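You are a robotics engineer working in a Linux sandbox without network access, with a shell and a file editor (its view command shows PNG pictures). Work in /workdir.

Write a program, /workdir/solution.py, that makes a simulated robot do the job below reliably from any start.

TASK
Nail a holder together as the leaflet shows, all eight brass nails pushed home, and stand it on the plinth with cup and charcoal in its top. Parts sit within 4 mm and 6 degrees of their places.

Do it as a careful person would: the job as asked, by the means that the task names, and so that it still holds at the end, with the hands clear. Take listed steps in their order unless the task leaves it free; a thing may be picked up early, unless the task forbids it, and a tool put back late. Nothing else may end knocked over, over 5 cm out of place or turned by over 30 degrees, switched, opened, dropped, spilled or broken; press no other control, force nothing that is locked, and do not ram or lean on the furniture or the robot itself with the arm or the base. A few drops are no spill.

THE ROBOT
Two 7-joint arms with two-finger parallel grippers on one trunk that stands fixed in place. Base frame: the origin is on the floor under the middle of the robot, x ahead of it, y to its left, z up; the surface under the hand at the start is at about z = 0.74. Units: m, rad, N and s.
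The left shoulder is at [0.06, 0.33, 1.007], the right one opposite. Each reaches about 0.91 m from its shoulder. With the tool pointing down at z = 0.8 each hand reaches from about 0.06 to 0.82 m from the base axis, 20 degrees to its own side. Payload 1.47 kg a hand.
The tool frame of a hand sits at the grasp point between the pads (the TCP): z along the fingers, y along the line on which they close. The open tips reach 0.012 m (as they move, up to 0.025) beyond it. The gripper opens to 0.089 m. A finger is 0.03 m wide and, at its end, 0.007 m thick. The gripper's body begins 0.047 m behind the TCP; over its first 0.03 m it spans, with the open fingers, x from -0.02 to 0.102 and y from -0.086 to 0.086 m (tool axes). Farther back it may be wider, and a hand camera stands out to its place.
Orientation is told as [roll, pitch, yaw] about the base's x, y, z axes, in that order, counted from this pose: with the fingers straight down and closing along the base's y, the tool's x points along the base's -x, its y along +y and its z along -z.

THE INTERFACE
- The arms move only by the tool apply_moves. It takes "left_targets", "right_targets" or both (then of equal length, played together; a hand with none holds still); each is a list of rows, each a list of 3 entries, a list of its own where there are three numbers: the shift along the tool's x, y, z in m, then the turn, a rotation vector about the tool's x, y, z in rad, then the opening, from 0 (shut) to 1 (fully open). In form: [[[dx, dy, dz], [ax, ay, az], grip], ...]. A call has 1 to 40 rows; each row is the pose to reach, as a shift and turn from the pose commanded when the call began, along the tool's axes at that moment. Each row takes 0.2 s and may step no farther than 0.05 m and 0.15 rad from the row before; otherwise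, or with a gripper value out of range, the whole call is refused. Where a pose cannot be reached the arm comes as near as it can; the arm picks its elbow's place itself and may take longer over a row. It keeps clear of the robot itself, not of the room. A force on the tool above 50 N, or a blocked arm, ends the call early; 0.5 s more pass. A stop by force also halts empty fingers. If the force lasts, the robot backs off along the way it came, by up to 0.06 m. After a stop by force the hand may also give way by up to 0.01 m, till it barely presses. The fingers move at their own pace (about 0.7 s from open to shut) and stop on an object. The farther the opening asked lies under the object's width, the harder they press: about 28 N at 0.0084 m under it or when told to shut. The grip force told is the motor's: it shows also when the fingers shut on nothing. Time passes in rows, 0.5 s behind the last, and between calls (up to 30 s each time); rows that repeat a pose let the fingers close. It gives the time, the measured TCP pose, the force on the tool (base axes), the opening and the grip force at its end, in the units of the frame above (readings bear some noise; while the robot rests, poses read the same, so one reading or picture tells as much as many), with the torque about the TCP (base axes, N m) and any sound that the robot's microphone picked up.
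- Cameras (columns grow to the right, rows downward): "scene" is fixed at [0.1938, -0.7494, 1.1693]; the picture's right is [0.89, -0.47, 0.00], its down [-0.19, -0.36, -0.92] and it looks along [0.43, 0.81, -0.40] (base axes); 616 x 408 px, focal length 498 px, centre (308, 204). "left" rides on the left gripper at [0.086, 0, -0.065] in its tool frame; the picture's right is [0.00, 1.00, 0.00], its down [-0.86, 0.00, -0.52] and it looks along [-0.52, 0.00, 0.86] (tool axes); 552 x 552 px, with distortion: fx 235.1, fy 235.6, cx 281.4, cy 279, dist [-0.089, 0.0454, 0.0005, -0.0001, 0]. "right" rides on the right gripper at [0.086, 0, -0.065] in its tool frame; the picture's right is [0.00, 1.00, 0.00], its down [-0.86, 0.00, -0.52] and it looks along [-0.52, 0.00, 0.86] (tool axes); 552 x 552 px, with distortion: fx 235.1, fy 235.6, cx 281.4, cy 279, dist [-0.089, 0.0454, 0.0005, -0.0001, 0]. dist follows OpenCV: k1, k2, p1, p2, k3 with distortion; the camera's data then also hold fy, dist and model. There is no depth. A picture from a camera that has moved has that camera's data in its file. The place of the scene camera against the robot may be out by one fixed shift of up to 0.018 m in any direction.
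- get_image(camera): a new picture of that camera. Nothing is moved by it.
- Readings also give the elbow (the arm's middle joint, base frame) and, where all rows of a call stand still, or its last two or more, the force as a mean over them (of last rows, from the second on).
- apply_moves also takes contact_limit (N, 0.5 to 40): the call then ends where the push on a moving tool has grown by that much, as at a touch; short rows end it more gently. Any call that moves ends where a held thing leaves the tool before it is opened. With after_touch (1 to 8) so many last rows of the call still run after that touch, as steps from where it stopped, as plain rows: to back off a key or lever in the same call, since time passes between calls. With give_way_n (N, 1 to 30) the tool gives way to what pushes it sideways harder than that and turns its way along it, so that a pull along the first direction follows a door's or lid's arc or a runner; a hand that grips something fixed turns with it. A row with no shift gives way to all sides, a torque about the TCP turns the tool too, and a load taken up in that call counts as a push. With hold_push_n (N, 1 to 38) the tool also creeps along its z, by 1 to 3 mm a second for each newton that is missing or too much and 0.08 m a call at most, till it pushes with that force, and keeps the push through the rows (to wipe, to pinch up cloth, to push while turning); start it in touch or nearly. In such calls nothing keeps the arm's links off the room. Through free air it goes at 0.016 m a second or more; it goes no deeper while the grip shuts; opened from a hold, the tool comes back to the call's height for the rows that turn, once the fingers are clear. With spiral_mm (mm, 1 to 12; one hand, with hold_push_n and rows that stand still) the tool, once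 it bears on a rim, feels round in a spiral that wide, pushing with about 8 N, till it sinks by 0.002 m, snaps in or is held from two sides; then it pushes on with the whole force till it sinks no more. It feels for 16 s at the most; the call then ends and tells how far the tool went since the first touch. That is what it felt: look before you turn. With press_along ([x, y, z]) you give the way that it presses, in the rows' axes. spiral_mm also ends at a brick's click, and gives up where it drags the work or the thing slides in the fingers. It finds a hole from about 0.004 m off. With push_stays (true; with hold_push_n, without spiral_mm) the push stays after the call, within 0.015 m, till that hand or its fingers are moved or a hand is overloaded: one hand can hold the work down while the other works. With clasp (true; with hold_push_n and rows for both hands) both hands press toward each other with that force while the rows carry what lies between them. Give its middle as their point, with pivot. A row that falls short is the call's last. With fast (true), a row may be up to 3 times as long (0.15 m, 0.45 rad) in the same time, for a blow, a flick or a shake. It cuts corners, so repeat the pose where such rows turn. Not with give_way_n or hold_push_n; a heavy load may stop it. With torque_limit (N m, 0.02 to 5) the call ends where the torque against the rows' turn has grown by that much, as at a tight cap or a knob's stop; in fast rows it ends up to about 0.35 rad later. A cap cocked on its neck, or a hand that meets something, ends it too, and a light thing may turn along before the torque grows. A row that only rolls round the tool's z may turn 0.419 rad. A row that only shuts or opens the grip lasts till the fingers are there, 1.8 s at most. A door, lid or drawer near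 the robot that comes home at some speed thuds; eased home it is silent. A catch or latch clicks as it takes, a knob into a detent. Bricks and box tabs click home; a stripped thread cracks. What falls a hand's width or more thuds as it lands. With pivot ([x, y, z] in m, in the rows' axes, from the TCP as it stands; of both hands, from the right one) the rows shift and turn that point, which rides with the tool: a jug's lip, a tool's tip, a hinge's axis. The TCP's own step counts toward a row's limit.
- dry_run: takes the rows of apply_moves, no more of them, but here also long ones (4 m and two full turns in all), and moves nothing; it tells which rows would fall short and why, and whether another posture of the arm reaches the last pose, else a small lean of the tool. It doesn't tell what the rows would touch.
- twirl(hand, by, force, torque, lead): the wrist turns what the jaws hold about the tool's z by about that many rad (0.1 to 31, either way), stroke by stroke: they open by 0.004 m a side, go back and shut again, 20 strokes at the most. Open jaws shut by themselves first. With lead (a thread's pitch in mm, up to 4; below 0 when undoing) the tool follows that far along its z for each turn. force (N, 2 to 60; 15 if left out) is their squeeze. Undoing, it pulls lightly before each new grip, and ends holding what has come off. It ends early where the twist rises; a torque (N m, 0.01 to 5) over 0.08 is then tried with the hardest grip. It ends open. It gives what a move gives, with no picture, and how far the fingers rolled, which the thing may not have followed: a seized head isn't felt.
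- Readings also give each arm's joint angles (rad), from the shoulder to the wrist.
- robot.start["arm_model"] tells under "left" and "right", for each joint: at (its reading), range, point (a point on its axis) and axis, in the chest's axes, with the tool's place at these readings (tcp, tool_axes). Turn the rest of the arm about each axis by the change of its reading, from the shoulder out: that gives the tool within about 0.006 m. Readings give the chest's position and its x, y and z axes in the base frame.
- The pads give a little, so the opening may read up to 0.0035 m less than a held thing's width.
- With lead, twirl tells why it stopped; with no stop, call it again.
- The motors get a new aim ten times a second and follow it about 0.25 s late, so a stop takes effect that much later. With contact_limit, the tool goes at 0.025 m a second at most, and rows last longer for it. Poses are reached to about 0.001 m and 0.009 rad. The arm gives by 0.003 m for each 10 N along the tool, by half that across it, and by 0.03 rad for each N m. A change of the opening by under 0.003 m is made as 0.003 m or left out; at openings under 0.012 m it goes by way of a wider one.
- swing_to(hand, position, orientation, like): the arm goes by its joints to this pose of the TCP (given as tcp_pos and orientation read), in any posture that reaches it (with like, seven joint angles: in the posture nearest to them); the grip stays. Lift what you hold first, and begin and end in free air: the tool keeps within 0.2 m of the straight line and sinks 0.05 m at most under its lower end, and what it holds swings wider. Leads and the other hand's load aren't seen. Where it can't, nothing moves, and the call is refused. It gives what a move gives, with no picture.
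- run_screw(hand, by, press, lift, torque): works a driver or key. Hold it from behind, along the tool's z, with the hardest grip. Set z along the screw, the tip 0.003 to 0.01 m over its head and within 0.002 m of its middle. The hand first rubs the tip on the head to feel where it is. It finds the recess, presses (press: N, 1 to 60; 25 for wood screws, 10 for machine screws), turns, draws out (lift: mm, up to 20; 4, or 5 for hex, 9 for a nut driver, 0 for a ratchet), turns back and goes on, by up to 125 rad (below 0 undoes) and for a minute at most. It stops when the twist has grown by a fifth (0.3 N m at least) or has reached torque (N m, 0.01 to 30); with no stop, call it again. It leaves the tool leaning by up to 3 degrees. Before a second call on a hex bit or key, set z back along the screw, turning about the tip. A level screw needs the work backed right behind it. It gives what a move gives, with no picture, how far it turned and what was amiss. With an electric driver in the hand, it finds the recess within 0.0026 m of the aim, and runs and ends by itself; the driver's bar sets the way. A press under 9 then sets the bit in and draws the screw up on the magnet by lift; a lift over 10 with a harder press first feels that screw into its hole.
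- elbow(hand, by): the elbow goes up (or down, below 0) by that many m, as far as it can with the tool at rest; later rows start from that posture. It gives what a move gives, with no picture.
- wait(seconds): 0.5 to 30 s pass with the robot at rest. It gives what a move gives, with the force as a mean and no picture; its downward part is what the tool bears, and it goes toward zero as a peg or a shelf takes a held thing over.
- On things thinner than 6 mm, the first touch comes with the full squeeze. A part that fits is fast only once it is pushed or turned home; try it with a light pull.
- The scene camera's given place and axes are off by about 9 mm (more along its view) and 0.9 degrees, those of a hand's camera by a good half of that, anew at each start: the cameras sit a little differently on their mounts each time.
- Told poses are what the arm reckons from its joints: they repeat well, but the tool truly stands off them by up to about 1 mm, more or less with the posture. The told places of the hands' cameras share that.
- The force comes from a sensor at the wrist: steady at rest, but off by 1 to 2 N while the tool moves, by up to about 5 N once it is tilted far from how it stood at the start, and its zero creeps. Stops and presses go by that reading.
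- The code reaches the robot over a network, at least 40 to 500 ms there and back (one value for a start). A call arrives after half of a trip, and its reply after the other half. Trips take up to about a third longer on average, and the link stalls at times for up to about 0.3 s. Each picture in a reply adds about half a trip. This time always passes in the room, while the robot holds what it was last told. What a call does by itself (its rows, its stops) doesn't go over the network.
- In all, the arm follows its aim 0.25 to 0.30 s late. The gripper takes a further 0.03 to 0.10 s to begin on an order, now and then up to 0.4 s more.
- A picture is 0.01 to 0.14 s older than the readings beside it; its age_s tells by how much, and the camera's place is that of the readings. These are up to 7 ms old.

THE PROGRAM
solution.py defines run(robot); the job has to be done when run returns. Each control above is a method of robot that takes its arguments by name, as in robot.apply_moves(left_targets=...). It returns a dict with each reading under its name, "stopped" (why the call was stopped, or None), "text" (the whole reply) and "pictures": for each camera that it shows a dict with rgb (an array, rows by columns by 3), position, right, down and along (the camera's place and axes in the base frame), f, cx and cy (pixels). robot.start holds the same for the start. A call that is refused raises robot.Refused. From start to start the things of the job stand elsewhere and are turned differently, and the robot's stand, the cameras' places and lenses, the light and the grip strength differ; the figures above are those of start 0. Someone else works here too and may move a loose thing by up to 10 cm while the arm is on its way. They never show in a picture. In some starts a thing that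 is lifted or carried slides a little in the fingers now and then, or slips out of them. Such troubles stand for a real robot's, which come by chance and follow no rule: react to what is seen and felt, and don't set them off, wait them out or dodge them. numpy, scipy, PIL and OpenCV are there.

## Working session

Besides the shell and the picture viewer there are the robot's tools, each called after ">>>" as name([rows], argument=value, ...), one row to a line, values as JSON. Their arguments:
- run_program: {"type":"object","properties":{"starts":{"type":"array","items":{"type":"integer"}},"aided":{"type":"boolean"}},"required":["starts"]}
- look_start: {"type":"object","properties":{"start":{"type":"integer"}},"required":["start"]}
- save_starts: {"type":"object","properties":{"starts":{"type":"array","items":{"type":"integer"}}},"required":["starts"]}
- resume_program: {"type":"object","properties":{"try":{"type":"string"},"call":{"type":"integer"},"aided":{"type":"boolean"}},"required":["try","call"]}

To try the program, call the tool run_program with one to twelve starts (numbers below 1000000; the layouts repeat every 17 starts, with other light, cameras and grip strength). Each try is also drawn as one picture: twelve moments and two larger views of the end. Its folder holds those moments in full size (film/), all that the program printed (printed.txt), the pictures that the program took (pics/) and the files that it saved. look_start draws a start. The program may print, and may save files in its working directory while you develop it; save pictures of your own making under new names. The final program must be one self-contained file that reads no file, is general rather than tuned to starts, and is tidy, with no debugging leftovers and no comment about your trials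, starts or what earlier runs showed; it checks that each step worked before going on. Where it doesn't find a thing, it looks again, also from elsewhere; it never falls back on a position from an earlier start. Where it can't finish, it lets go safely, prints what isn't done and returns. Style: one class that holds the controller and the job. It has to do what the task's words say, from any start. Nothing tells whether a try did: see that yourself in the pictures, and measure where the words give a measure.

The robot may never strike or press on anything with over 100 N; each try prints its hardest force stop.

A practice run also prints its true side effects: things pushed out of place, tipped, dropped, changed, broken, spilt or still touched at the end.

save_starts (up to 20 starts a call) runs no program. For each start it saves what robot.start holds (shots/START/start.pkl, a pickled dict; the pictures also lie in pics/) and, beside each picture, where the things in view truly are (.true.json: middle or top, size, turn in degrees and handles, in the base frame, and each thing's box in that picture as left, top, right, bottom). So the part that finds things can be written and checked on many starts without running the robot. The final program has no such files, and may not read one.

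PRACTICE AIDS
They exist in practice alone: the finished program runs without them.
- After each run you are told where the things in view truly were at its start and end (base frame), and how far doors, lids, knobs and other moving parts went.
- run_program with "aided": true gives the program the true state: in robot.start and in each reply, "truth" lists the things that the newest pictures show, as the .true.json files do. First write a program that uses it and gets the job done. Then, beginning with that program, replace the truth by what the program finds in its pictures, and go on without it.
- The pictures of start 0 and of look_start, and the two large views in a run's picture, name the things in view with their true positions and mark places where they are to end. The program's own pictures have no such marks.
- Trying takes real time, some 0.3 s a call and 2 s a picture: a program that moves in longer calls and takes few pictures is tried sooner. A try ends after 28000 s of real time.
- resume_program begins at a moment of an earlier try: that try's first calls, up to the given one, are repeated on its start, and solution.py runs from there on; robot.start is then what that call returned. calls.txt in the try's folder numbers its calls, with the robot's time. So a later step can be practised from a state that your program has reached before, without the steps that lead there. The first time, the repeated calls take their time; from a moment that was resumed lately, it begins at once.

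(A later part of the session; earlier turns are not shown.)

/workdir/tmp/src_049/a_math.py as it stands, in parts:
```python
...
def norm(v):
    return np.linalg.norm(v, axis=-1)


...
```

```bash
cd /workdir; cat > tmp/end049.py <<'EOF'
import numpy as np
D={272:((582,-112),(604,-142),(559,-83),(556,-132),(607,-93),(582,-113),37,(583,-113),[(580,-165,885),(530,-99,885),(540,-102,785),(580,-155,785)]),
273:((606,-75),(569,-77),(644,-76),(606,-44),(606,-109),(607,-76),91,(609,-77),[(573,-50,785),(648,-44,885),(565,-44,885),(640,-50,785)]),
291:((564,-67),(601,-62),(528,-74),(570,-99),(559,-36),(565,-68),99,(566,-67),[(602,-88,785),(529,-107,885),(536,-99,785),(611,-93,885)]),
275:((663,-139),(698,-152),(628,-127),(652,-170),(674,-109),(663,-140),70,(664,-141),[(686,-176,785),(613,-156,885),(691,-184,885),(623,-153,785)]),
293:((305,37),(311,75),(300,0),(337,33),(273,42),(306,38),-8,(308,37),[(332,-8,885),(336,67,785),(327,1,785),(344,75,885)]),
277:((504,-115),(493,-150),(515,-78),(473,-105),(535,-123),(505,-114),-17,(506,-113),[(524,-163,885),(461,-144,885),(488,-74,785),(469,-139,785),(485,-65,885)]),
279:((554,-366),(585,-343),(523,-387),(573,-391),(535,-339),(555,-364),-55,(555,-364),[(511,-363,785),(608,-367,885),(542,-406,785),(539,-416,885),(566,-324,785),(597,-367,785)]),
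282:((576,-227),(613,-233),(540,-223),(572,-260),(581,-196),(576,-228),-98,(576,-228),[(540,-190,885),(606,-258,785),(531,-255,885)]),
283:((622,-120),(657,-106),(588,-134),(634,-150),(610,-91),(622,-121),-68,(622,-120),[(673,-135,885),(601,-157,786),(596,-166,885),(663,-133,785)]),
318:((742,-65),(752,-101),(730,-29),(710,-74),(772,-56),(741,-65),-163,(740,-65),[(698,-35,885),(721,-114,885),(725,-104,785),(706,-41,785)]),
286:((648,-223),(686,-224),(612,-224),(649,-256),(649,-192),(649,-225),90,(649,-226),[(690,-192,886),(608,-257,885),(608,-192,885)]),
271:((571,-372),(608,-379),(535,-366),(566,-404),(577,-341),(572,-373),-100,(572,-373),[(525,-398,885),(609,-352,785),(599,-404,785),(606,-412,885),(534,-393,785),(536,-333,885),(543,-341,785),(618,-348,885)])}
for s,(p,a,b,c,d,cup,yaw,coal,N) in D.items():
    h=np.mean([a,b,c,d],0); y=np.radians(yaw); R=np.array([[np.cos(y),np.sin(y)],[-np.sin(y),np.cos(y)]])
    f=lambda v:'%.1f'%(np.linalg.norm(v))
    print(s,'holder-plinth',f(h-p),'| cup-holder',f(cup-h),'| coal-cup',f(np.subtract(coal,cup)),'| coal-holder',f(coal-h),'| nail depth',[round(float(abs((R@(n[:2]-h))[0])-0.062*(n[2]-835)),1) for n in N])
EOF
python3 tmp/end049.py; for s in 271 286; do grep -n -iE "stop|force" runs/049_start$s/calls.txt | head; done; cat runs/049_start271/printed.txt
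```

```text
272 holder-plinth 0.7 | cup-holder 0.7 | coal-cup 1.0 | coal-holder 1.6 | nail depth [29.7, 29.9, 29.9, 29.9]
273 holder-plinth 1.5 | cup-holder 0.9 | coal-cup 2.2 | coal-holder 2.8 | nail depth [30.2, 28.7, 30.1, 29.0]
291 holder-plinth 0.9 | cup-holder 0.6 | coal-cup 1.4 | coal-holder 1.7 | nail depth [29.0, 30.1, 29.5, 29.1]
275 holder-plinth 0.5 | cup-holder 0.5 | coal-cup 1.4 | coal-holder 1.8 | nail depth [29.5, 29.5, 29.1, 29.5]
293 holder-plinth 0.6 | cup-holder 0.9 | coal-cup 2.2 | coal-holder 2.8 | nail depth [29.7, 29.4, 29.7, 30.1]
277 holder-plinth 1.0 | cup-holder 1.0 | coal-cup 1.4 | coal-holder 2.2 | nail depth [30.4, 29.2, 30.1, 29.3, 29.4]
279 holder-plinth 1.0 | cup-holder 1.4 | coal-cup 0.0 | coal-holder 1.4 | nail depth [29.4, 29.5, 29.8, 30.1, 29.8, 29.4]
282 holder-plinth 1.1 | cup-holder 0.5 | coal-cup 0.0 | coal-holder 0.5 | nail depth [29.5, 28.7, 30.0]
283 holder-plinth 0.4 | cup-holder 0.8 | coal-cup 1.0 | coal-holder 0.4 | nail depth [29.6, 29.2, 29.5, 30.2]
318 holder-plinth 1.0 | cup-holder 0.0 | coal-cup 1.0 | coal-holder 1.0 | nail depth [29.2, 30.4, 29.8, 29.6]
286 holder-plinth 1.4 | cup-holder 1.0 | coal-cup 1.0 | coal-holder 2.0 | nail depth [28.8, 29.9, 28.9]
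271 holder-plinth 0.7 | cup-holder 0.7 | coal-cup 0.0 | coal-holder 0.7 | nail depth [30.1, 29.8, 29.3, 29.8, 29.8, 29.6, 29.2, 29.1]
Setback: the right hand missed the nail 4.
Setback: the fallen nail 9 slipped out of the right hand.
The holder is nailed together and stands on the plinth with cup and charcoal.
```

View /workdir/runs/049_start286/film.png

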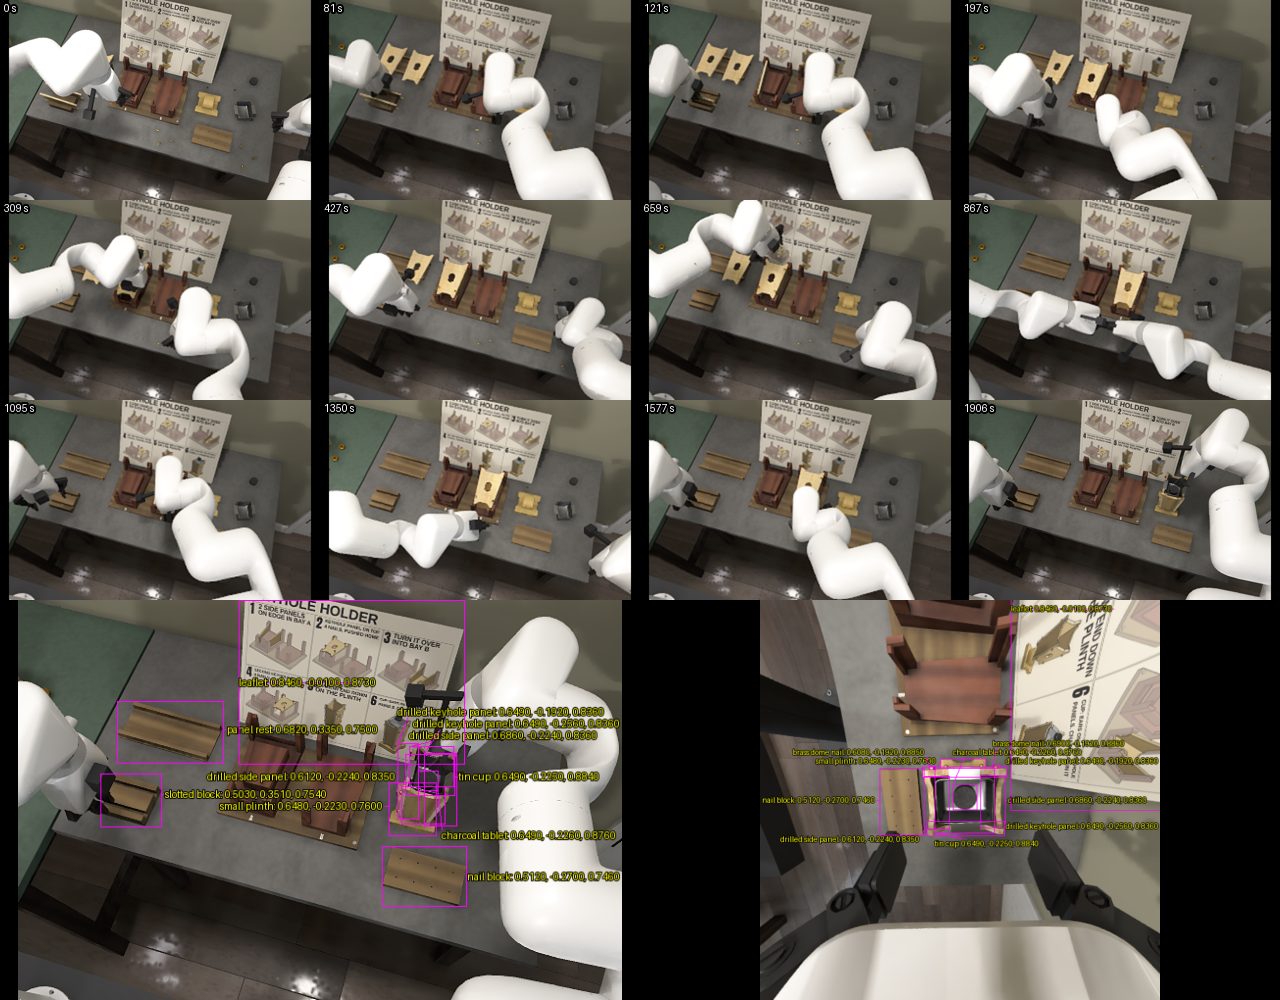

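```bash
cd /workdir; sed -n 79,421p src/f_job.py
```

```text
class Job:
    """The controller of the two arms, and the job that they do."""

    def __init__(self, robot):
        self.robot = robot
        self.mishaps = Trouble, robot.Refused, ValueError, LookupError
        self.readings = dict(robot.start)
        chest = shift(*self.readings["chest position"])
        chest[:3, :3] = Rotation.from_matrix(np.transpose(self.readings["chest axes"])).as_matrix()
        self.arm = {hand: arm_from(self.readings["arm_model"][hand], chest) for hand in OTHER}
        self.aim = {hand: self.measured(hand) for hand in OTHER}
        self.opening = {hand: WIDE_OPEN for hand in OTHER}
        self.mounts = {hand: [] for hand in OTHER}
        self.correction = {hand: None for hand in OTHER}
        self.load = {hand: None for hand in OTHER}
        self.things = {}
        self.nails_seen, self.nails_left = 0, 2 * len(HOLES)
        self.standing, self.snapped, self.taken_from = None, False, np.eye(4)
        self.chance, self.variety = np.random.default_rng(0), 0
        self.note("table", box((-2000, 2000), (-2000, 2000), (-500, 0)), shift(z=TABLE_TOP))

    # Readings

    def measured(self, hand):
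        pose = np.eye(4)
        pose[:3, :3] = Rotation.from_euler("xyz", self.readings[hand + "_orientation"]).as_matrix()
        return placed(pose @ DOWN, self.readings[hand + "_tcp_pos"])

    def joints(self, hand):
        return np.array(self.readings[hand + "_joint angles"])

    def width(self, hand):
        return self.readings[hand + "_width"]

    def force(self, hand):
        return np.array(self.readings[hand + "_force"])

    # What is where

    def note(self, name, shape, pose):
        self.things[name] = thing(name, shape, pose)
        return self.things[name]

    def others(self, *names):
        return [item for name, item in self.things.items() if name not in names and not item.lost]

    def loose_nails(self):
        return [item for item in self.others() if item.shape is NAIL]

    def bulk(self, hand, pose=None):
        """A hand, its load and its arm as things, where they are or at another pose."""
        posture = self.joints(hand) if pose is None else self.plan(hand, [pose])[1]
        pose, load = self.aim[hand] if pose is None else pose, self.load[hand]
        items = [hand_at(pose, self.width(hand))] + ([thing(load.name, load.shape, pose @ load.pose)] if load else [])
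        if posture is not None:
            _, (elbow,), (wrist,) = forward(self.arm[hand], posture)
            items += [thing("arm", LIMB, placed(turn_between([0, 0, 1], unit(elbow - end)), end)) for end in (wrist, self.arm[hand].point[0])]
        return items

    def room(self, hand, poses, width=None):
        """The room round a hand and its load at each pose. The other arm counts as thicker than it is."""
        width, load = width or self.width(hand), self.load[hand]
        return np.minimum(clearance(poses, width, self.others(), load), clearance(poses, width, self.bulk(OTHER[hand]), load) - 15 * MM)

    # Planning

    def cheapest(self, options, judge=lambda option: 0):
        """Of (cost, option) pairs, the best option once the judge's cost is added. After trouble, chance has a say."""
        best, least = None, np.inf
        costs = np.array([cost for cost, _ in options]) + self.chance.uniform(0, self.variety ** 0.75, len(options))
        for i in np.argsort(costs):
            if costs[i] + 0.15 >= least:
                break
            cost = costs[i] + judge(options[i][1])
            if cost < least:
                best, least = options[i][1], cost
        return best

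    def awkwardness(self, hand, postures):
        """A cost of postures: near joint limits, stretched, twisted, with a low elbow or near something."""
        arm = self.arm[hand]
        tool, elbow, wrist = forward(arm, postures)
        spare = np.minimum(postures - arm.range[:, 0], arm.range[:, 1] - postures)
        stretch = norm(wrist - arm.point[0])
        forearm = np.stack([elbow * part + wrist * (1 - part) for part in (0, 0.4, 1)])
        room, to_trunk = gaps(forearm, self.others()).min(0), norm(forearm[..., :2] - TRUNK).min(0)
        cost = (12 * (np.maximum(0.5 - spare, 0) ** 2).sum(1) + 0.3 * postures[:, 2] ** 2 + 0.25 * postures[:, 4] ** 2
                + 40 * np.maximum(stretch - longest(arm) + 0.03, 0) + 60 * np.maximum(0.37 - stretch, 0) ** 2
                + 1.5 * np.maximum(-postures[:, 5], 0) + 10 * np.maximum(arm.point[0, 2] + 0.08 - elbow[:, 2], 0)
                + 60 * np.maximum(0.19 - to_trunk, 0))
        across = norm((np.stack([wrist, each(tool, (0, 0, -0.22))]) - self.arm[OTHER[hand]].point[0])[..., :2]).min(0)
        possible = ((spare.min(1) > 0.1) & (stretch < longest(arm) - 4 * MM) & (stretch > 0.19)
                    & (room > 0.065) & (across > 0.25))
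        return np.where(possible, cost, np.inf)

    def plan(self, hand, poses, near=None, haste=0.03):
        """The cost of going through poses that lie close together, and the posture to begin with."""
        later, later_cost = None, None
        for pose in poses[::-1]:
            postures = postures_for(self.arm[hand], pose, 360)
            cost = self.awkwardness(hand, postures) if len(postures) else np.zeros(0)
            postures, cost = postures[cost < np.inf], cost[cost < np.inf] / len(poses)
            if not len(postures):
                return np.inf, None
            if later is not None:
                jump = cdist(postures, later, "sqeuclidean")
                cost = cost + np.where(jump < 2.5, 0.5 * jump + later_cost, np.inf).min(1)
            later, later_cost = postures, cost
        later_cost = later_cost + haste * ((later - (self.joints(hand) if near is None else near)) ** 2).sum(1)
        return later_cost.min(), later[later_cost.argmin()]

    def swing_is_clear(self, hand, needed, start, end):
        parts = np.linspace(0, 1, 7 + int(8 * abs(end - start).max()))
        poses, elbows, wrists = forward(self.arm[hand], start + parts[:, None] * (end - start))
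        path, forearm = poses[:, :3, 3], np.linspace(wrists, elbows, 4)
        return (cdist(path, np.linspace(path[0], path[-1])).min(1).max() < 0.19 and path[:, 2].min() > path[[0, -1], 2].min() - 0.045
                and gaps(forearm, self.others() + self.bulk(OTHER[hand])).min() > 0.06 and self.room(hand, poses).min() > needed)

    def stop_between(self, hand, start, goal, scatter):
        """A posture, chosen by chance, that has the hand over the straight way from one posture to another."""
        arm, part = self.arm[hand], self.chance.uniform(-0.25, 1.25, 1).clip(0, 1)
        posture = start + part * (goal - start) + self.chance.normal(0, scatter, 7)
        first, last, pose = forward(arm, [start, goal, posture])[0]
        place = (first + part * (last - first))[:3, 3]
        home = unit(arm.point[0, :2] - place[:2])
        offset = np.r_[home * self.chance.normal(0.1, 0.2), self.chance.uniform(0, 0.6)] * (0.15 + scatter)
        found = self.plan(hand, [placed(pose, place + offset)], posture, 2)[1]
        return posture if found is None else found

    def hazard(self, hand, places):
        """What a way through places costs by the metre: with a load, more when it is high or not over the table."""
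        if not self.load[hand]:
            return 1
        beyond = self.things["jig"].pose[0, 3] + TABLE[0, 0] + 0.08 - places[..., 0]
        return 1 + 30 * beyond.clip(0) + 8 * (places[..., 2] - TABLE_TOP).clip(0)

    def route(self, hand, goal):
        """The postures by way of which an arm best gets to the goal, clear of everything."""
        arm, stops = self.arm[hand], np.array([self.joints(hand), goal])
        ends = forward(arm, stops)[0]
        needed = np.clip(self.room(hand, ends).min(), 8 * MM, AIR) - 6 * MM
        hindmost = min(ends[:, 0, 3].min() - 0.02, 0.25)
        clear = functools.lru_cache(None)(lambda i, j: self.swing_is_clear(hand, needed, stops[i], stops[j]))
        if clear(0, 1) and (not self.load[hand] or norm(stops[1] - stops[0]) < 1.5):
            return []
        for scatter in (0.05, 0.25, 0.35, 0.45):
            more = np.array([self.stop_between(hand, *stops[:2], scatter) for _ in range(50)])
            poses = forward(arm, more)[0]
            good = (self.awkwardness(hand, more) < 12) & (self.room(hand, poses) > AIR) & (poses[:, 0, 3] > hindmost)
            stops = np.vstack([stops, more[good]])
            swings = np.linspace(stops[:, None], stops[None], 5)
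            places = forward(arm, swings.reshape(-1, 7))[0][:, :3, 3].reshape(swings.shape[:3] + (3,))
            lengths = norm(np.diff(places, axis=0)) + 0.02 * norm(swings[1] - swings[0])
            costs = 0.1 + (lengths * self.hazard(hand, (places[1:] + places[:-1]) / 2)).sum(0)
            for _ in range(200):
                path, before = [1], dijkstra(costs, indices=0, return_predecessors=True)[1]
                while path[0]:
                    path.insert(0, before[path[0]])
                blocked = [leg for leg in zip(path, path[1:]) if not clear(*leg)]
                if not blocked:
                    return stops[path[1:-1]]
                costs[tuple(np.transpose(blocked))] += 1000
        raise NoWay(f"the {hand} arm finds no free way")

    def clear_of(self, hand, pose, wanted=AIR, least=0.0, opening=None):
        """The nearest pose with the room wanted that a straight way, gone with the opening, joins to a pose."""
        if not least and self.room(hand, [pose])[0] > wanted:
            return pose
        up, back, home = np.array([0, 0, 1]), -pose[:3, 2], unit(self.arm[hand].point[0] - pose[:3, 3])
        distances, options = np.arange(0, 0.2, 0.005), []
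        direct = (up, back) if self.load[hand] or back[2] > STEEP else (back,)
        any_way = up, back, up + back, up + home, back + home, home, up + (0, SIDE[hand], 0)
        for direction in direct if least else any_way:
            poses = [shift(*unit(direction) * far) @ pose for far in distances]
            room = self.room(hand, poses)
            passage = self.room(hand, poses, opening) if opening else room
            passage = np.minimum(passage, 4 * passage)
            loss = np.maximum.accumulate(np.minimum(np.maximum.accumulate(passage), 10 * MM) - passage).clip(0)
            cost = 20 * distances + (loss + (wanted + 3 * MM - room).clip(0) / 3 + (least - distances).clip(0)) / MM + 200 * (room < 9 * MM)
            options.append((cost.min() + 0.7 * bool(options), poses[cost.argmin()]))
        return self.cheapest(options, lambda option: 9 * (self.plan(hand, [option, pose])[0] == np.inf))

    # Moving

    def swing(self, hand, pose, posture, splits=3):
        """Goes to a pose by the joints. A way that the robot refuses is gone in parts, the shortest ones by feel."""
        angles = Rotation.from_matrix((pose @ DOWN)[:3, :3]).as_euler("xyz")
        try:
            self.readings.update(self.robot.swing_to(hand=hand, position=pose[:3, 3].tolist(),
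                                                     orientation=angles.tolist(), like=posture.tolist()))
        except self.robot.Refused:
            self.log("refused", splits, pose @ DOWN, posture)  #dev
            middle = (self.joints(hand) + posture) / 2
            if splits:
                self.swing(hand, forward(self.arm[hand], middle)[0][0], middle, splits - 1)
                self.swing(hand, pose, posture, splits - 1)
            else:
                self.move(hand, pose, contact_limit=8)
        self.aim[hand] = pose
        self.trace("swing", hand)  #dev
        if abs(self.joints(hand) - posture).max() > 0.1: self.log("  . unlike", (self.joints(hand) - posture).round(2))  #dev
        if self.readings["stopped"] or not close(self.measured(hand), pose, 5 * MM, 0.05):
            self.readings.update(self.robot.wait(seconds=1))
            self.aim[hand] = self.measured(hand)
            self.trace("wait", hand)  #dev
            self.check_holds()
            raise Trouble(f"the {hand} arm was stopped on its way")
        self.check_holds()

    def withdraw(self, hand, wanted=AIR):
        pose = self.clear_of(hand, self.aim[hand], wanted)
        if pose is not self.aim[hand]:
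            self.move(hand, pose, **{"contact_limit": 15} if self.room(hand, [self.aim[hand]])[0] < 5 * MM else {})

    def travel(self, hand, pose, *onward):
        """Takes a hand through free air to a pose, in a posture that also suits the poses onward."""
        if close(self.aim[hand], pose, 0.04, 0.5):
            room = self.room(hand, np.linspace(self.aim[hand], pose, 9))
            if room.min() > room[[0, -1]].min() - MM:
                self.move(hand, pose)
                return
        self.withdraw(hand)
        gate = self.clear_of(hand, pose)
        cost, posture = self.plan(hand, [gate, pose, *onward])
        if cost == np.inf or clearance([pose], self.width(hand), self.bulk(OTHER[hand]), self.load[hand])[0] < 0:
            raise NoWay(f"a pose is out of the {hand} arm's reach")
        stops = self.route(hand, posture)
        while len(stops):
            self.swing(hand, forward(self.arm[hand], stops)[0][0], stops[0])
            stops = stops[1:] if abs(self.joints(hand) - stops[0]).max() < 0.2 else self.route(hand, posture)
        self.swing(hand, gate, posture)
        if gate is not pose:
            self.move(hand, pose)

    def move(self, hand, pose, creep=0.0, step=1.2 * MM, **options):
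        """Moves a hand straight to a pose, the last stretch in short steps. Tells whether nothing stopped it."""
        start = self.aim[hand]
        change = inverse(start) @ pose
        way, angle = change[:3, 3], rotvec(change)
        slow = min(1.0, creep / max(norm(way), 1e-6))
        brisk = int(np.ceil((1 - slow) * max(norm(angle) / 0.1, norm(way) / 0.02, 0.5)))
        gentle = min(int(np.ceil(slow * max(norm(way) / step, norm(angle) / 0.03, 0.5))), 40 - brisk)
        parts = np.r_[np.linspace(0, 1 - slow, brisk + 1)[1:], np.linspace(1 - slow, 1, gentle + 1)[1:]]
        rows = [[(way * part).tolist(), (angle * part).tolist(), self.opening[hand] / WIDE_OPEN] for part in parts]
        self.readings.update(self.robot.apply_moves(**{hand + "_targets": rows}, **options))
        self.aim[hand] = pose
        self.snapped |= "snap" in self.readings["text"]
        self.trace("move", hand)  #dev
        arrived = not self.readings["stopped"] and close(self.measured(hand), pose, (15 + 1.5 * norm(self.force(hand))) * MM, 0.1)
        if not arrived:
            got = np.clip((inverse(start) @ self.measured(hand))[:3, 3] @ way / max(way @ way, 1e-12), 0, 1)
            on_line = start @ nudge(got * np.r_[way, angle])
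            self.aim[hand] = on_line if close(on_line, self.measured(hand), 3 * MM, 0.03) else self.measured(hand)
        self.check_holds()
        return arrived

    def press(self, hand, goal, most):
        """Pushes straight toward a pose till it is reached or the force is at its most, and eases off.

        The arm sags sideways under the load, which is made up for step by step. Gives the distance that was left.
        """
        idle, way = self.force(hand), unit((goal - self.aim[hand])[:3, 3])
        self.move(hand, goal, 1, 0.8 * MM, contact_limit=3)
        for _ in range(30):
            missing = (goal - self.measured(hand))[:3, 3]
            self.log("   press", missing @ way / MM, (missing - missing @ way * way) / MM, (idle - self.force(hand)) @ way, ((idle - self.force(hand)) - (idle - self.force(hand)) @ way * way)[:2])  #dev
            if missing @ way < 0.5 * MM or (idle - self.force(hand)) @ way > (min(most, 23) if self.snapped else most):
                break
            self.move(hand, shift(*missing + (3 * MM - missing @ way) * way) @ self.aim[hand], 1)
        self.move(hand, shift(*-(missing @ way) * way) @ goal, 1, 2 * MM)
        return missing @ way

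    def set_fingers(self, hand, width):
        width = float(np.clip(width, 0, WIDE_OPEN))
        if width != self.opening[hand]:
            self.opening[hand] = width
            self.move(hand, self.aim[hand])
        return self.width(hand)

    def check_holds(self):
        for hand, load in self.load.items():
            if load and self.width(hand) < self.opening[hand] + MM:
                self.load[hand] = None
                if not self.load[OTHER[hand]]:
                    self.note(load.name, load.shape, self.aim[hand] @ load.pose).lost = True
                raise Trouble(f"the {load.name} slipped out of the {hand} hand")

    # Seeing

    def picture(self, hand):
        picture = self.robot.get_image(camera=hand)["pictures"][hand]
        self.mounts[hand].append(inverse(self.measured(hand)) @ told_camera(picture))
        mount = np.mean(self.mounts[hand], 0)
        mount[:3, :3] = Rotation.from_matrix(mount[:3, :3]).as_matrix()
        correction, margin = (np.eye(4), 8 * MM) if self.correction[hand] is None else (self.correction[hand], 2.5 * MM)
        view = make_view(picture, mount, correction, self.width(hand), margin)
        view.hand = hand
        view.partner = solids_of([hand_at(self.measured(OTHER[hand]), self.width(OTHER[hand]))])
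        self.keep(hand, picture, view)  #dev
        return view

    def look(self, hand, point, distance, yaw, along=(0, 0, -1)):
        """Takes a picture of a point, looking about along a direction, with the hand turned about to the yaw."""
        def fault(pose):
            ray = point - carry(pose, EYE)
            return 15 * abs(norm(ray) - distance) + norm((unit(ray) - along) * (1.4, 1.4, 5)) ** 2 + 12 * (1 - unit(ray) @ pose[:3, :3] @ SIGHT)

        def judge(pose):
            if self.room(hand, [pose])[0] < 12 * MM:
                return np.inf
            return self.plan(hand, [pose])[0] + 3 * hidden(carry(pose, EYE), point + AROUND, screens).mean()

        screens = [planes for planes in solids_of(self.others() + self.bulk(OTHER[hand])[:1]) if gap_to(point[None], [planes])[0] > 6 * MM]
        (x, y), options = unit(point[:2] - self.arm[hand].point[0, :2]), []
        for angle, lean, farther in itertools.product(np.arange(-180, 180, 30) * DEG, np.arange(0, 61, 12) * DEG, (0, 0.025, 0.05, 0.09, 0.16)):
            pose = turn(y * lean, -x * lean) @ turn(z=yaw + angle) @ DOWN
            pose = placed(pose, point - pose[:3, :3] @ (SIGHT * (distance + farther) + EYE))
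            options.append((0.5 * lean + abs(angle) + fault(pose), pose))
        pose = self.cheapest(options, judge)
        if pose is None:
            raise NoWay(f"the {hand} hand can't look there")
        self.travel(hand, pose)
        return self.picture(hand)

    def make_way(self, hand, work):
        """Takes a hand to its own side of where its partner is going to work, unless it is there."""
        def nuisance(pose, bulk):
            room = min(clearance([pose], self.width(hand), avoid, self.load[hand])[0], clearance(partner_poses, WIDE_OPEN, bulk).min())
            return max(0.08 - room, 0) + max(0.05 - SIDE[hand] * (pose[1, 3] - work[1, 3]), 0)

        def judge(pose):
            if self.room(hand, [pose])[0] < AIR:
                return np.inf
            return self.plan(hand, [pose], haste=0.2)[0] + 500 * nuisance(pose, self.bulk(hand, pose))

        partner_poses = work, shift(z=0.08) @ work
        avoid = [item for pose in partner_poses for item in self.bulk(OTHER[hand], pose)]
        if nuisance(self.aim[hand], self.bulk(hand)):
            places = (0.42, 0.17, 0.22), (0.42, 0.3, 0.22), (0.4, 0.45, 0.25), (0.33, 0.58, 0.27), (0.25, 0.72, 0.36)
            pose = self.cheapest([(4 * y, shift(x, SIDE[hand] * y, TABLE_TOP + z) @ turn(z=yaw * DEG) @ DOWN)
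                                  for yaw in range(0, 360, 45) for x, y, z in places], judge)
            if pose is not None:
                self.travel(hand, pose)
```

```bash
cd /workdir; ls runs/049_start271/pics/*.png | wc -l; awk '{d=$2-p; p=$2; c=substr($4,1,1); printf "%s%.1f ", (c=="g"?"\n"$1"@"int($2)" G":c), d}' runs/049_start271/calls.txt | cut -c1-170 | head -130
```

```text
119

1@0 G0.1 s2.9 
3@3 G0.1 s2.3 s2.7 
6@8 G0.1 s2.9 
8@11 G0.1 s1.9 
10@13 G0.1 s2.7 
12@16 G0.1 s2.9 
14@19 G0.2 s3.3 
16@22 G0.1 s1.7 
18@24 G0.2 s2.9 
20@27 G0.1 s2.2 
22@29 G0.2 s3.4 
24@33 G0.1 s3.3 
26@36 G0.2 s33.2 
28@70 G0.2 a1.7 a3.1 a1.3 a2.4 a1.3 s2.2 s2.2 a0.9 
37@85 G0.1 a1.3 a5.7 a0.9 a1.2 a2.7 a1.3 
44@98 G0.2 s4.3 
46@103 G0.2 a1.8 a3.1 a1.1 a2.4 s2.4 a1.2 s2.2 s2.5 a0.9 
56@120 G0.1 a1.3 a5.9 a0.9 a1.1 a2.8 a1.3 
63@134 G0.2 s3.0 s1.1 
66@138 G0.2 a1.9 a3.1 a1.1 a2.4 s2.7 s2.1 a0.9 
74@153 G0.2 a2.5 a3.5 a0.9 a1.1 a2.8 
80@164 G0.1 s31.7 s2.4 a0.9 
84@199 G0.1 a2.6 a3.9 a1.3 a1.3 a3.2 s2.3 s2.2 a1.4 s1.6 
94@219 G0.1 s1.7 s2.6 
97@223 G0.1 s1.8 s1.9 
100@227 G0.1 s3.1 
102@230 G0.1 s1.4 
104@231 G0.1 s2.9 a0.9 
107@235 G0.1 a1.3 s2.8 a0.9 
111@241 G0.2 a1.7 s1.7 a1.3 
115@245 G0.1 a1.8 s3.6 s2.1 
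119@253 G0.2 s32.0 a1.1 
122@286 G0.2 a1.7 a4.0 a1.3 a1.1 a3.6 s2.3 s2.3 a1.5 s2.7 
132@307 G0.2 s2.7 s2.3 
135@312 G0.1 s2.4 s1.9 
138@317 G0.2 s1.8 
140@319 G0.1 s4.1 
142@323 G0.1 s4.5 a1.3 
145@329 G0.2 a1.3 s2.0 
148@332 G0.2 s2.1 a1.1 
151@336 G0.2 a1.5 s3.9 s2.4 
155@344 G0.2 s32.8 s3.7 a0.9 
159@381 G0.1 a1.7 a3.9 a1.3 a2.4 s4.5 a1.3 s2.4 s1.3 s1.1 a5.4 a0.9 a1.3 a3.2 a1.3 s2.2 s1.8 
176@417 G0.2 s2.6 
178@420 G0.2 s2.9 
180@423 G0.1 s2.3 s4.0 
183@430 G0.2 s4.2 
185@434 G0.1 s6.5 
187@441 G0.1 s3.1 a1.3 
190@445 G0.1 a1.3 s2.8 
193@449 G0.1 s2.8 
195@452 G0.1 s21.5 s1.2 
198@475 G0.1 a2.2 a3.7 a1.1 a2.5 a1.8 s3.5 s5.1 s2.1 a0.9 
208@498 G0.2 a1.8 
210@500 G0.1 a1.9 a2.6 a1.1 a1.1 a1.5 a1.4 s2.6 s2.2 s2.1 
220@517 G0.1 a1.9 
222@519 G0.1 a1.5 a2.8 a1.1 a1.1 a1.5 s2.8 s1.9 s2.3 s1.7 a1.1 
233@537 G0.2 a1.2 a5.4 a0.9 
237@544 G0.1 a1.4 a2.9 a0.9 a1.7 a1.3 a1.3 a1.4 a1.3 a1.3 a1.6 a1.3 a1.3 a1.3 a1.3 a1.9 a1.1 a1.1 a1.0 a1.1 a5.2 a1.3 a1.3 a1.3 a1.3 a1.3 a1.3 a1.4 a2.5 a1.1 a4.9 s3.5 
269@597 G0.2 a1.4 a3.6 a1.1 a2.5 a1.5 s2.2 s2.4 s1.4 s1.5 s2.7 
280@618 G0.2 a1.8 
282@620 G0.1 a1.5 a2.7 a1.1 a1.4 a1.5 s1.9 s3.1 s1.6 a1.2 
292@636 G0.1 a1.4 a5.6 a0.9 
296@644 G0.1 a1.3 a2.9 a1.0 a1.8 a1.3 a1.3 a1.3 a1.3 a1.4 a1.5 a1.3 a1.3 a1.3 a1.3 a1.4 a2.2 a1.1 a1.1 a1.0 a1.1 a5.3 a1.3 a1.3 a1.3 a1.3 a1.3 a1.3 a2.3 a1.2 a3.7 s2.4 
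328@695 G0.1 a2.0 a3.9 a1.1 a2.4 a1.7 s2.9 s3.5 s4.2 a0.9 
338@717 G0.1 a1.8 
340@719 G0.2 a1.4 a2.6 a1.1 a1.1 a1.5 s1.8 s3.1 s2.1 a1.1 
350@735 G0.1 a1.3 a5.6 a0.9 
354@743 G0.2 a1.3 a2.9 a0.9 a2.2 a1.3 a1.3 a1.3 a1.3 a1.7 a1.3 a1.4 a1.3 a1.3 a1.3 a2.3 a1.1 a1.1 a0.9 a1.1 a5.7 a1.3 a1.4 a1.3 a1.3 a1.3 a1.3 a1.4 a1.3 a2.9 a1.1 a3.8 s1
387@797 G0.1 a2.1 a3.4 a1.1 a2.4 a1.4 s2.4 s2.0 s1.6 s2.2 s2.7 a1.1 
399@819 G0.2 a1.9 
401@821 G0.2 a1.4 a2.7 a1.1 a1.4 a1.5 s3.4 s1.9 a1.1 
410@836 G0.1 a1.4 a5.4 a0.9 
414@844 G0.2 a1.3 a2.9 a0.9 a3.0 a1.3 a1.3 a1.3 a1.4 a1.1 a1.3 a1.3 a1.3 a1.1 a1.1 a0.9 a1.1 a6.0 a1.3 a1.3 a1.3 a1.3 a1.3 a1.3 a1.4 a2.6 a1.2 a2.7 s2.3 s2.0 s1.6 a0.9 
446@895 G0.1 a1.3 a3.1 a1.3 a4.4 
451@905 G0.1 a10.3 s1.9 a1.2 s2.2 s2.2 s2.4 
458@925 G0.1 a1.8 
460@927 G0.2 a22.0 a4.3 a1.3 a1.1 a1.5 s2.3 s1.7 s3.1 s1.7 a1.0 
471@968 G0.2 a3.7 a6.5 a1.0 a1.1 a3.0 a1.5 
478@985 G0.1 s2.9 
480@988 G0.1 a1.2 a3.1 a1.1 a2.4 s2.5 a1.2 s2.2 s1.8 a0.9 
490@1004 G0.1 a1.6 a3.5 a0.9 a1.1 a2.8 
496@1014 G0.2 s5.9 a1.0 
499@1021 G0.1 a2.1 a3.5 a1.1 a2.4 a2.2 s2.5 s2.2 s1.8 s2.3 s1.6 s1.3 a2.1 a0.9 
513@1047 G0.2 a1.7 
515@1049 G0.2 a1.5 a2.8 a1.1 a1.5 a1.5 s2.7 s3.2 s1.8 a1.1 
525@1067 G0.1 a1.5 a5.5 a1.0 
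529@1075 G0.2 a1.4 a2.9 a0.9 a1.9 a1.3 a1.3 a1.3 a1.3 a1.3 a1.6 a1.3 a1.3 a1.3 a1.3 a1.3 a2.3 a1.1 a1.1 a1.0 a1.3 a5.8 a1.3 a1.3 a1.3 a1.4 a1.3 a1.3 a1.3 a1.3 a2.9 a1.1 a
564@1135 G0.2 a2.0 a3.5 a1.1 a2.5 a1.5 s2.1 s2.7 
572@1151 G0.2 a1.8 
574@1153 G0.1 a1.5 a2.6 a1.1 a1.5 a1.5 s2.4 a0.9 
582@1164 G0.2 a1.3 a5.3 a0.9 
586@1172 G0.2 a1.3 a2.8 a1.0 a3.0 a1.3 a1.3 a1.3 a1.3 a1.1 a1.3 a1.3 a1.3 a1.1 a1.1 a1.0 a1.1 a5.9 a1.3 a1.3 a1.3 a1.4 a1.3 a1.3 a1.3 a2.7 a1.1 a3.6 s3.6 a1.5 
616@1222 G0.2 a2.0 a3.6 a1.1 a2.4 a1.4 a1.3 s2.8 s1.6 s3.1 a1.1 
627@1243 G0.1 a1.8 
629@1245 G0.1 a1.6 a2.8 a1.1 a1.4 a1.6 s3.2 s2.9 a1.0 
638@1261 G0.2 a1.2 a4.7 a1.1 
642@1268 G0.1 a1.3 a2.9 a0.9 a2.1 a1.3 a1.3 a1.3 a1.3 a2.3 a1.7 a1.3 a1.3 a1.3 a1.7 a1.9 a1.2 a0.9 a1.1 a5.8 a1.3 a1.3 a1.3 a1.4 a1.3 a1.3 a1.3 a1.3 a2.9 a1.2 a3.7 s2.6 s
678@1329 G0.1 a1.4 a5.5 a1.1 a2.6 a1.9 a1.3 s2.7 s1.7 s3.1 s2.1 s1.7 a1.1 
691@1355 G0.1 a1.8 
693@1357 G0.2 a1.5 a2.7 a1.1 a1.4 a1.5 s2.6 s2.2 s1.3 a1.1 
703@1372 G0.2 a1.4 a5.3 a1.0 
707@1380 G0.2 a1.5 a3.1 a0.9 a2.0 a1.3 a1.3 a1.3 a1.3 a1.5 a1.7 a1.3 a1.3 a1.3 a1.3 a1.3 a1.9 a1.1 a1.1 a1.1 a1.1 a5.7 a1.3 a1.4 a1.3 a1.3 a1.3 a1.3 a1.3 a1.3 a3.1 a1.1 a
743@1438 G0.1 s3.8 
745@1442 G0.2 s3.2 
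747@1446 G0.1 s2.8 
749@1449 G0.2 s4.6 s2.1 a0.9 
753@1456 G0.2 a1.3 a3.0 a1.2 a4.8 a1.4 s3.0 s3.7 a0.9 
762@1476 G0.1 a4.1 a4.0 a0.9 a1.1 a2.8 
768@1489 G0.1 a2.1 s3.1 s2.2 s1.2 
773@1498 G0.2 a1.3 a3.1 a1.1 a2.3 s2.2 s1.8 a0.9 
781@1510 G0.2 a3.0 a4.5 a0.9 a1.2 a2.7 
787@1523 G0.1 s4.3 s2.8 
790@1530 G0.1 a1.7 a3.1 a1.1 a2.4 s2.5 s1.2 a1.1 
798@1543 G0.1 a1.3 a4.2 a0.9 a1.5 a3.4 a1.3 
805@1556 G0.1 s1.9 a1.1 a1.4 
```

```bash
cd /workdir; awk 'NF>4' runs/049_start271/calls.txt | head -3; grep -l -iE "force on the tool|above 50|force stop" runs/0[34]*/log.txt | head; sed -n 1,200p dev/hooks.py | grep -n "def trace" -A14; grep -E "press |pressed to|pushed to" runs/041_start254/log.txt | head -42 | cut -c1-120
```

```text
runs/036_start208/log.txt
runs/038_start228/log.txt
runs/041_start238/log.txt
runs/043_start253/log.txtgrep: runs/041_start254/log.txt: No such file or directory
```

```bash
cd /workdir; for f in runs/036_start208 runs/038_start228 runs/041_start238 runs/043_start253; do echo == $f; grep -iE -B7 -A4 "force on the tool|above 50|force stop" $f/log.txt | cut -c1-210; done
```

```text
== runs/036_start208
#546 988s   . swing l <[345.5 -137.6 907.7] [14.3 12.7 -174.3]> e [-0.3 -0.1 0.3] F [0.1 -0.2 -0.1] w 13.9 0.1 q [1 0.1 0.1 2.2 -0.2 0.5 1.3]
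#547 989s   . move l <[371.9 -179.8 899.1] [14.4 12.7 -174.2]> e [0.5 -0.3 0.7] F [0.1 -0.2 -0.1] w 13.9 0
#548 989s   . pic 69 l hand_over<fetch
#549 991s   . move l <[451.9 -179.4 886.7] [14.4 12.6 -174.2]> e [0.6 -0.4 0.1] F [-0.1 -0.2 -0.4] w 13.9 0.1
#550 991s   . pic 70 l hand_over<fetch
#550 991s refit nail 7 0.914 <[482.3 -191 830.9] [21.3 46.7 -162.2]> by [1.1882 -0.0817 -1.0811] [0.4956 -4.6076 0]
#551 993s   . move l <[456.1 -177.5 887.5] [14.5 8.7 -176]> e [0.1 -0 0.4] F [-0.1 0 -0.4] w 13.9 0.1
#552 996s   . move l <[459.5 -184.3 861.3] [14.5 8.7 -176]> e [-1.1 0.2 1.9] F [-0.8 0.4 0.4] w 13.9 0.1 stopped in row 7 (left hand): the force on the tool changed by as much as was asked (hand on the other ar
#553 997s   . move l <[460.4 -184.8 861.5] [14.5 8.6 -176]> e [0.1 -0.8 0.1] F [-0.7 -0.5 -0.1] w 2 17.2
#554 998s   . move r <[486.1 -214.9 835.8] [61.2 27.5 -29.5]> e [0.4 -0.3 -0.5] F [-0.6 -0.1 0] w 15.6 0
#555 1000s   . move r <[469.2 -276.5 865.7] [61.2 27.5 -29.6]> e [-0 -0.9 -0.8] F [-0.9 0 0.1] w 15.6 0.1
#556 1002s   . move r <[469.5 -276.2 866.1] [61.2 27.5 -29.5]> e [0.3 -0.6 -0.4] F [-0.4 0 0] w 15.6 0.1
== runs/038_start228
#132 277s    press 4.0449 [-0.4539 0.4852 -0.0284] 9.3297 [3.4261 -0.9919]
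#133 278s   . move l <[431.8 60.1 863] [-0.5 -3.7 0.1]> e [0.3 -1.6 7.5] F [-5.1 1.4 13.7] w 0 17.8
#133 278s    press 3.8452 [-0.4417 0.585 -0.0277] 14.4191 [4.713 -1.4875]
#134 280s   . move l <[431.8 59.9 862.9] [-0.3 -3.7 0.1]> e [0.6 -2.4 10.4] F [-6.7 2.5 17.5] w 0 18.2
#134 280s    press 3.7452 [-0.4355 0.7849 -0.0275] 18.3113 [6.0736 -2.5841]
#135 281s   . move l <[431.8 59.8 862.8] [-0.4 -3.8 0]> e [0.8 -3.3 13.3] F [-8 2.7 22.6] w 0 18.4
#135 281s    press 3.6453 [-0.4294 0.8849 -0.0272] 23.4818 [7.0555 -2.7796]
#136 283s   . move l <[430.4 59.7 863.2] [-0.1 -3.4 0.1]> e [-1 -1 0.4] F [0.6 0.2 -0.4] w 0 19.6 stops so far: 1, the hardest at 50 N stopped in row 4 (left hand): the force on the tool passed its limit at 50 
#136 283s pressed to 4.1306 [0.6 0.2 -0.4] True
#137 284s   . move l <[429 59.9 890] [-0.1 -3.5 0.1]> e [-0.7 -0.8 0.9] F [0.3 0 -0.5] w 0 19.9 stops so far: 1, the hardest at 50 N
#137 284s === STATE 137 after push nail 1 home in keyhole panel 1
#137 284s === STEP push nail 2 home in keyhole panel 1
== runs/041_start238
#246 454s    press 4.4338 [-0.4123 0.3871 -0.025] 10.2375 [1.9902 -0.5906]
#247 456s   . move l <[630.5 152.5 869.4] [-0.1 -3.7 0.1]> e [1.3 -0.4 9.7] F [-5.3 1.4 15.9] w 0 22.3
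#247 456s    press 4.3339 [-0.4064 0.487 -0.0247] 16.4004 [4.5231 -1.4849]
#248 457s   . move l <[630.5 152.9 869.3] [-0.2 -3.8 0.1]> e [1.6 -0.5 12.6] F [-5.5 1 18.4] w 0 22
#248 457s    press 4.2344 [-0.4004 0.0869 -0.024] 18.9075 [4.5738 -1.0826]
#249 458s   . move l <[630.4 152.7 869.3] [-0.1 -3.9 0.1]> e [1.7 -0.8 15.6] F [-9.2 2.3 25] w 0 21.9
#249 458s    press 4.2402 [-0.3008 0.2869 -0.0182] 25.7174 [7.8681 -2.3764]
#250 460s   . move l <[630.4 153.7 869.8] [-0.1 -3.3 0.1]> e [0.3 0.7 0.5] F [0 -1.4 0.5] w 0 22.7 stops so far: 1, the hardest at 50 N stopped in row 4 (left hand): the force on the tool passed its limit at 50
#250 460s pressed to 4.7403 [0 -1.4 0.5] True
#251 461s   . move l <[628.6 153.2 895.8] [-0.2 -3.4 0.1]> e [0 0.2 0.8] F [0.4 -0.8 -0.3] w 0 22.8 stops so far: 1, the hardest at 50 N
#251 461s === STATE 251 after push nail 3 home in keyhole panel 1
#251 461s === STEP push nail 4 home in keyhole panel 1
== runs/043_start253
#530 932s   . swing r <[487.3 -90.4 842.9] [-37.9 -27.5 142.4]> e [0.4 0.1 0.1] F [0.3 0 -0.8] w 8.9 27.8 q [-0.3 0.2 0.6 2.4 1.2 0.6 0.1]
#531 935s   . swing l <[531.3 -5.4 904.8] [-44.8 -6.7 0]> e [0.1 -0.5 0.1] F [-0.2 0.8 1] w 13.9 0 q [0.7 0.3 -0.2 2.1 1.2 0.7 2.6]
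#532 935s   . pic 76 l hand_over<fetch
#533 937s   . move l <[459.2 -25.9 874.8] [-44.8 -6.9 -0.1]> e [-0.1 0 0.2] F [0.1 0.6 1] w 13.9 0
#534 937s   . pic 77 l hand_over<fetch
#534 937s refit nail 8 0.677 <[480 -70.6 833.3] [42.4 6.9 178.6]> by [1.1959 0.8997 0.1883] [-1.9351 -40.9014 -1.7155]
#535 940s   . move l <[501.9 -31.8 877.8] [-46.3 22.5 -29.5]> e [-0.3 0.4 -1] F [-0.4 1.3 1.5] w 13.9 0
#536 942s   . move l <[487.3 -45.5 862.2] [-46.3 22.4 -29.5]> e [2 1.3 1.9] F [0.8 1.6 1.9] w 13.9 0.1 stopped in row 7 (left hand): the force on the tool changed by as much as was asked (hand on the other arm)
#537 944s   . move l <[486.9 -46.4 861.5] [-46.3 22.3 -29.3]> e [1.6 0.4 1.2] F [1.6 2.8 2.6] w 13.9 0.1
#538 944s   . move l <[485.9 -46.5 861.4] [-46.3 22.2 -29.3]> e [0.6 0.3 1.1] F [1.4 1.5 3.9] w 0 23.2
#539 945s   . move l <[486.8 -45.6 860.4] [-46.2 22.2 -29.1]> e [1.5 1.2 0.1] F [2.2 3.4 2.8] w 13.9 0.1
#539 945s TROUBLE the left hand missed the nail 8 
```

```bash
cd /workdir; grep -h "passed its limit" runs/0*/log.txt | cut -c1-520 | head -20; grep -l "passed its limit" runs/0*/log.txt; for r in 046_start261 049_start286; do echo; echo == $r; awk '{d=$2-p; p=$2; c=substr($4,1,1); printf "%s%.1f ", (c=="g"?"\n"$1"@"int($2)" G":c), d}' runs/$r/calls.txt | grep -E "a1.3 a1.3 a1.3|w" | tr -d a | cut -c1-200; done
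```

```text
#280 801s   . move r <[618.4 21.9 817.5] [0.6 3.6 -54.9]> e [4.9 1.6 -84.2] F [0.8 0.4 0.8] w 42.8 0 stops so far: 1, the hardest at 62 N stopped in row 3 (right hand): the force on the tool passed its limit at 62 N (the readings are from after the stop); the commanded pose is now the measured one
#404 1135s   . move r <[612.2 3.3 769.3] [-0.4 -2.7 91.1]> e [0.4 -0.1 1.9] F [0.8 1 1] w 4.4 26.2 stops so far: 2, the hardest at 62 N stopped in row 1 (right hand): the force on the tool passed its limit at 50 N (the readings are from after the stop); the commanded pose is now the measured one
#125 254s   . move l <[532.9 260.9 863.5] [-1 -3.9 15.1]> e [3.1 0.7 26.1] F [-2.5 0.5 4.4] w 0 22 stops so far: 1, the hardest at 52 N stopped in row 3 (left hand): the force on the tool passed its limit at 52 N (the readings are from after the stop); the commanded pose is now the measured one
#148 287s   . move l <[532.4 260.7 863.2] [-0.8 -3.9 15.1]> e [1.5 1.1 24.2] F [-2.9 0.2 4.6] w 0 21.8 stops so far: 2, the hardest at 52 N stopped in row 3 (left hand): the force on the tool passed its limit at 52 N (the readings are from after the stop); the commanded pose is now the measured one
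#197 376s   . swing l <[507.7 208.5 850.3] [-9.3 3 164.7]> e [95.9 140.9 39.3] F [0 1.8 -0.2] w 8.8 22.1 q [0.1 0.1 0.2 2.3 -0.3 0.7 0.3] stops so far: 1, the hardest at 155 N stopped (left hand): the force on the tool passed its limit at 155 N (the readings are from after the stop); the commanded pose is now the measured one
#214 421s   . swing l <[493.1 204.8 834.2] [9 -0.3 109.6]> e [77.1 138.9 23.4] F [1.4 49.4 5.1] w 8.8 22.1 q [0.2 0.2 0 2.2 0.1 0.9 -1] stops so far: 2, the hardest at 155 N stopped (left hand): the force on the tool passed its limit at 95 N (the readings are from after the stop); the commanded pose is now the measured one
#130 262s   . move l <[531.3 211.1 863.1] [0 3.6 179.8]> e [2.3 -0.6 14] F [-2.4 -0.1 3.9] w 0 14.5 stops so far: 1, the hardest at 50 N stopped in row 2 (left hand): the force on the tool passed its limit at 50 N (the readings are from after the stop); the commanded pose is now the measured one
#658 1420s   . move l <[288 -263.3 807] [7.2 45.3 174.5]> e [-15.5 41.2 21.9] F [0 3.1 -0.7] w 88.7 0.1 left hand out of reach, approached as far as the arm can: row 8 (row 8: the arm would meet the other arm; short by 0.015 m and 0.0 rad) stops so far: 1, the hardest at 57 N stopped in row 9 (right hand): the force on the tool passed its limit at 57 N (the readings are from after the stop) (hand on the other arm); the commanded pose is now the measured one
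#492 944s   . move l <[381.1 -40.5 858.2] [0.6 3.6 179.8]> e [-0.8 -2.7 7.9] F [0.9 0.3 0.3] w 0 22.6 stops so far: 1, the hardest at 50 N stopped in row 3 (left hand): the force on the tool passed its limit at 50 N (the readings are from after the stop); the commanded pose is now the measured one
#136 283s   . move l <[430.4 59.7 863.2] [-0.1 -3.4 0.1]> e [-1 -1 0.4] F [0.6 0.2 -0.4] w 0 19.6 stops so far: 1, the hardest at 50 N stopped in row 4 (left hand): the force on the tool passed its limit at 50 N (the readings are from after the stop); the commanded pose is now the measured one
#250 460s   . move l <[630.4 153.7 869.8] [-0.1 -3.3 0.1]> e [0.3 0.7 0.5] F [0 -1.4 0.5] w 0 22.7 stops so far: 1, the hardest at 50 N stopped in row 4 (left hand): the force on the tool passed its limit at 50 N (the readings are from after the stop); the commanded pose is now the measured one
runs/020_start2/log.txt
runs/026_start30/log.txt
runs/027_start25/log.txt
runs/028_start35/log.txt
runs/028_start38/log.txt
runs/028_start40/log.txt
runs/038_start228/log.txt
runs/041_start238/log.txt

== 046_start261

== 049_start286
476@980 G0.3 1.7 3.0 1.3 1.5 1.9 s2.6 s2.2 s1.8 s3.0 w1.9 s2.0 1.7 s5.0 
```

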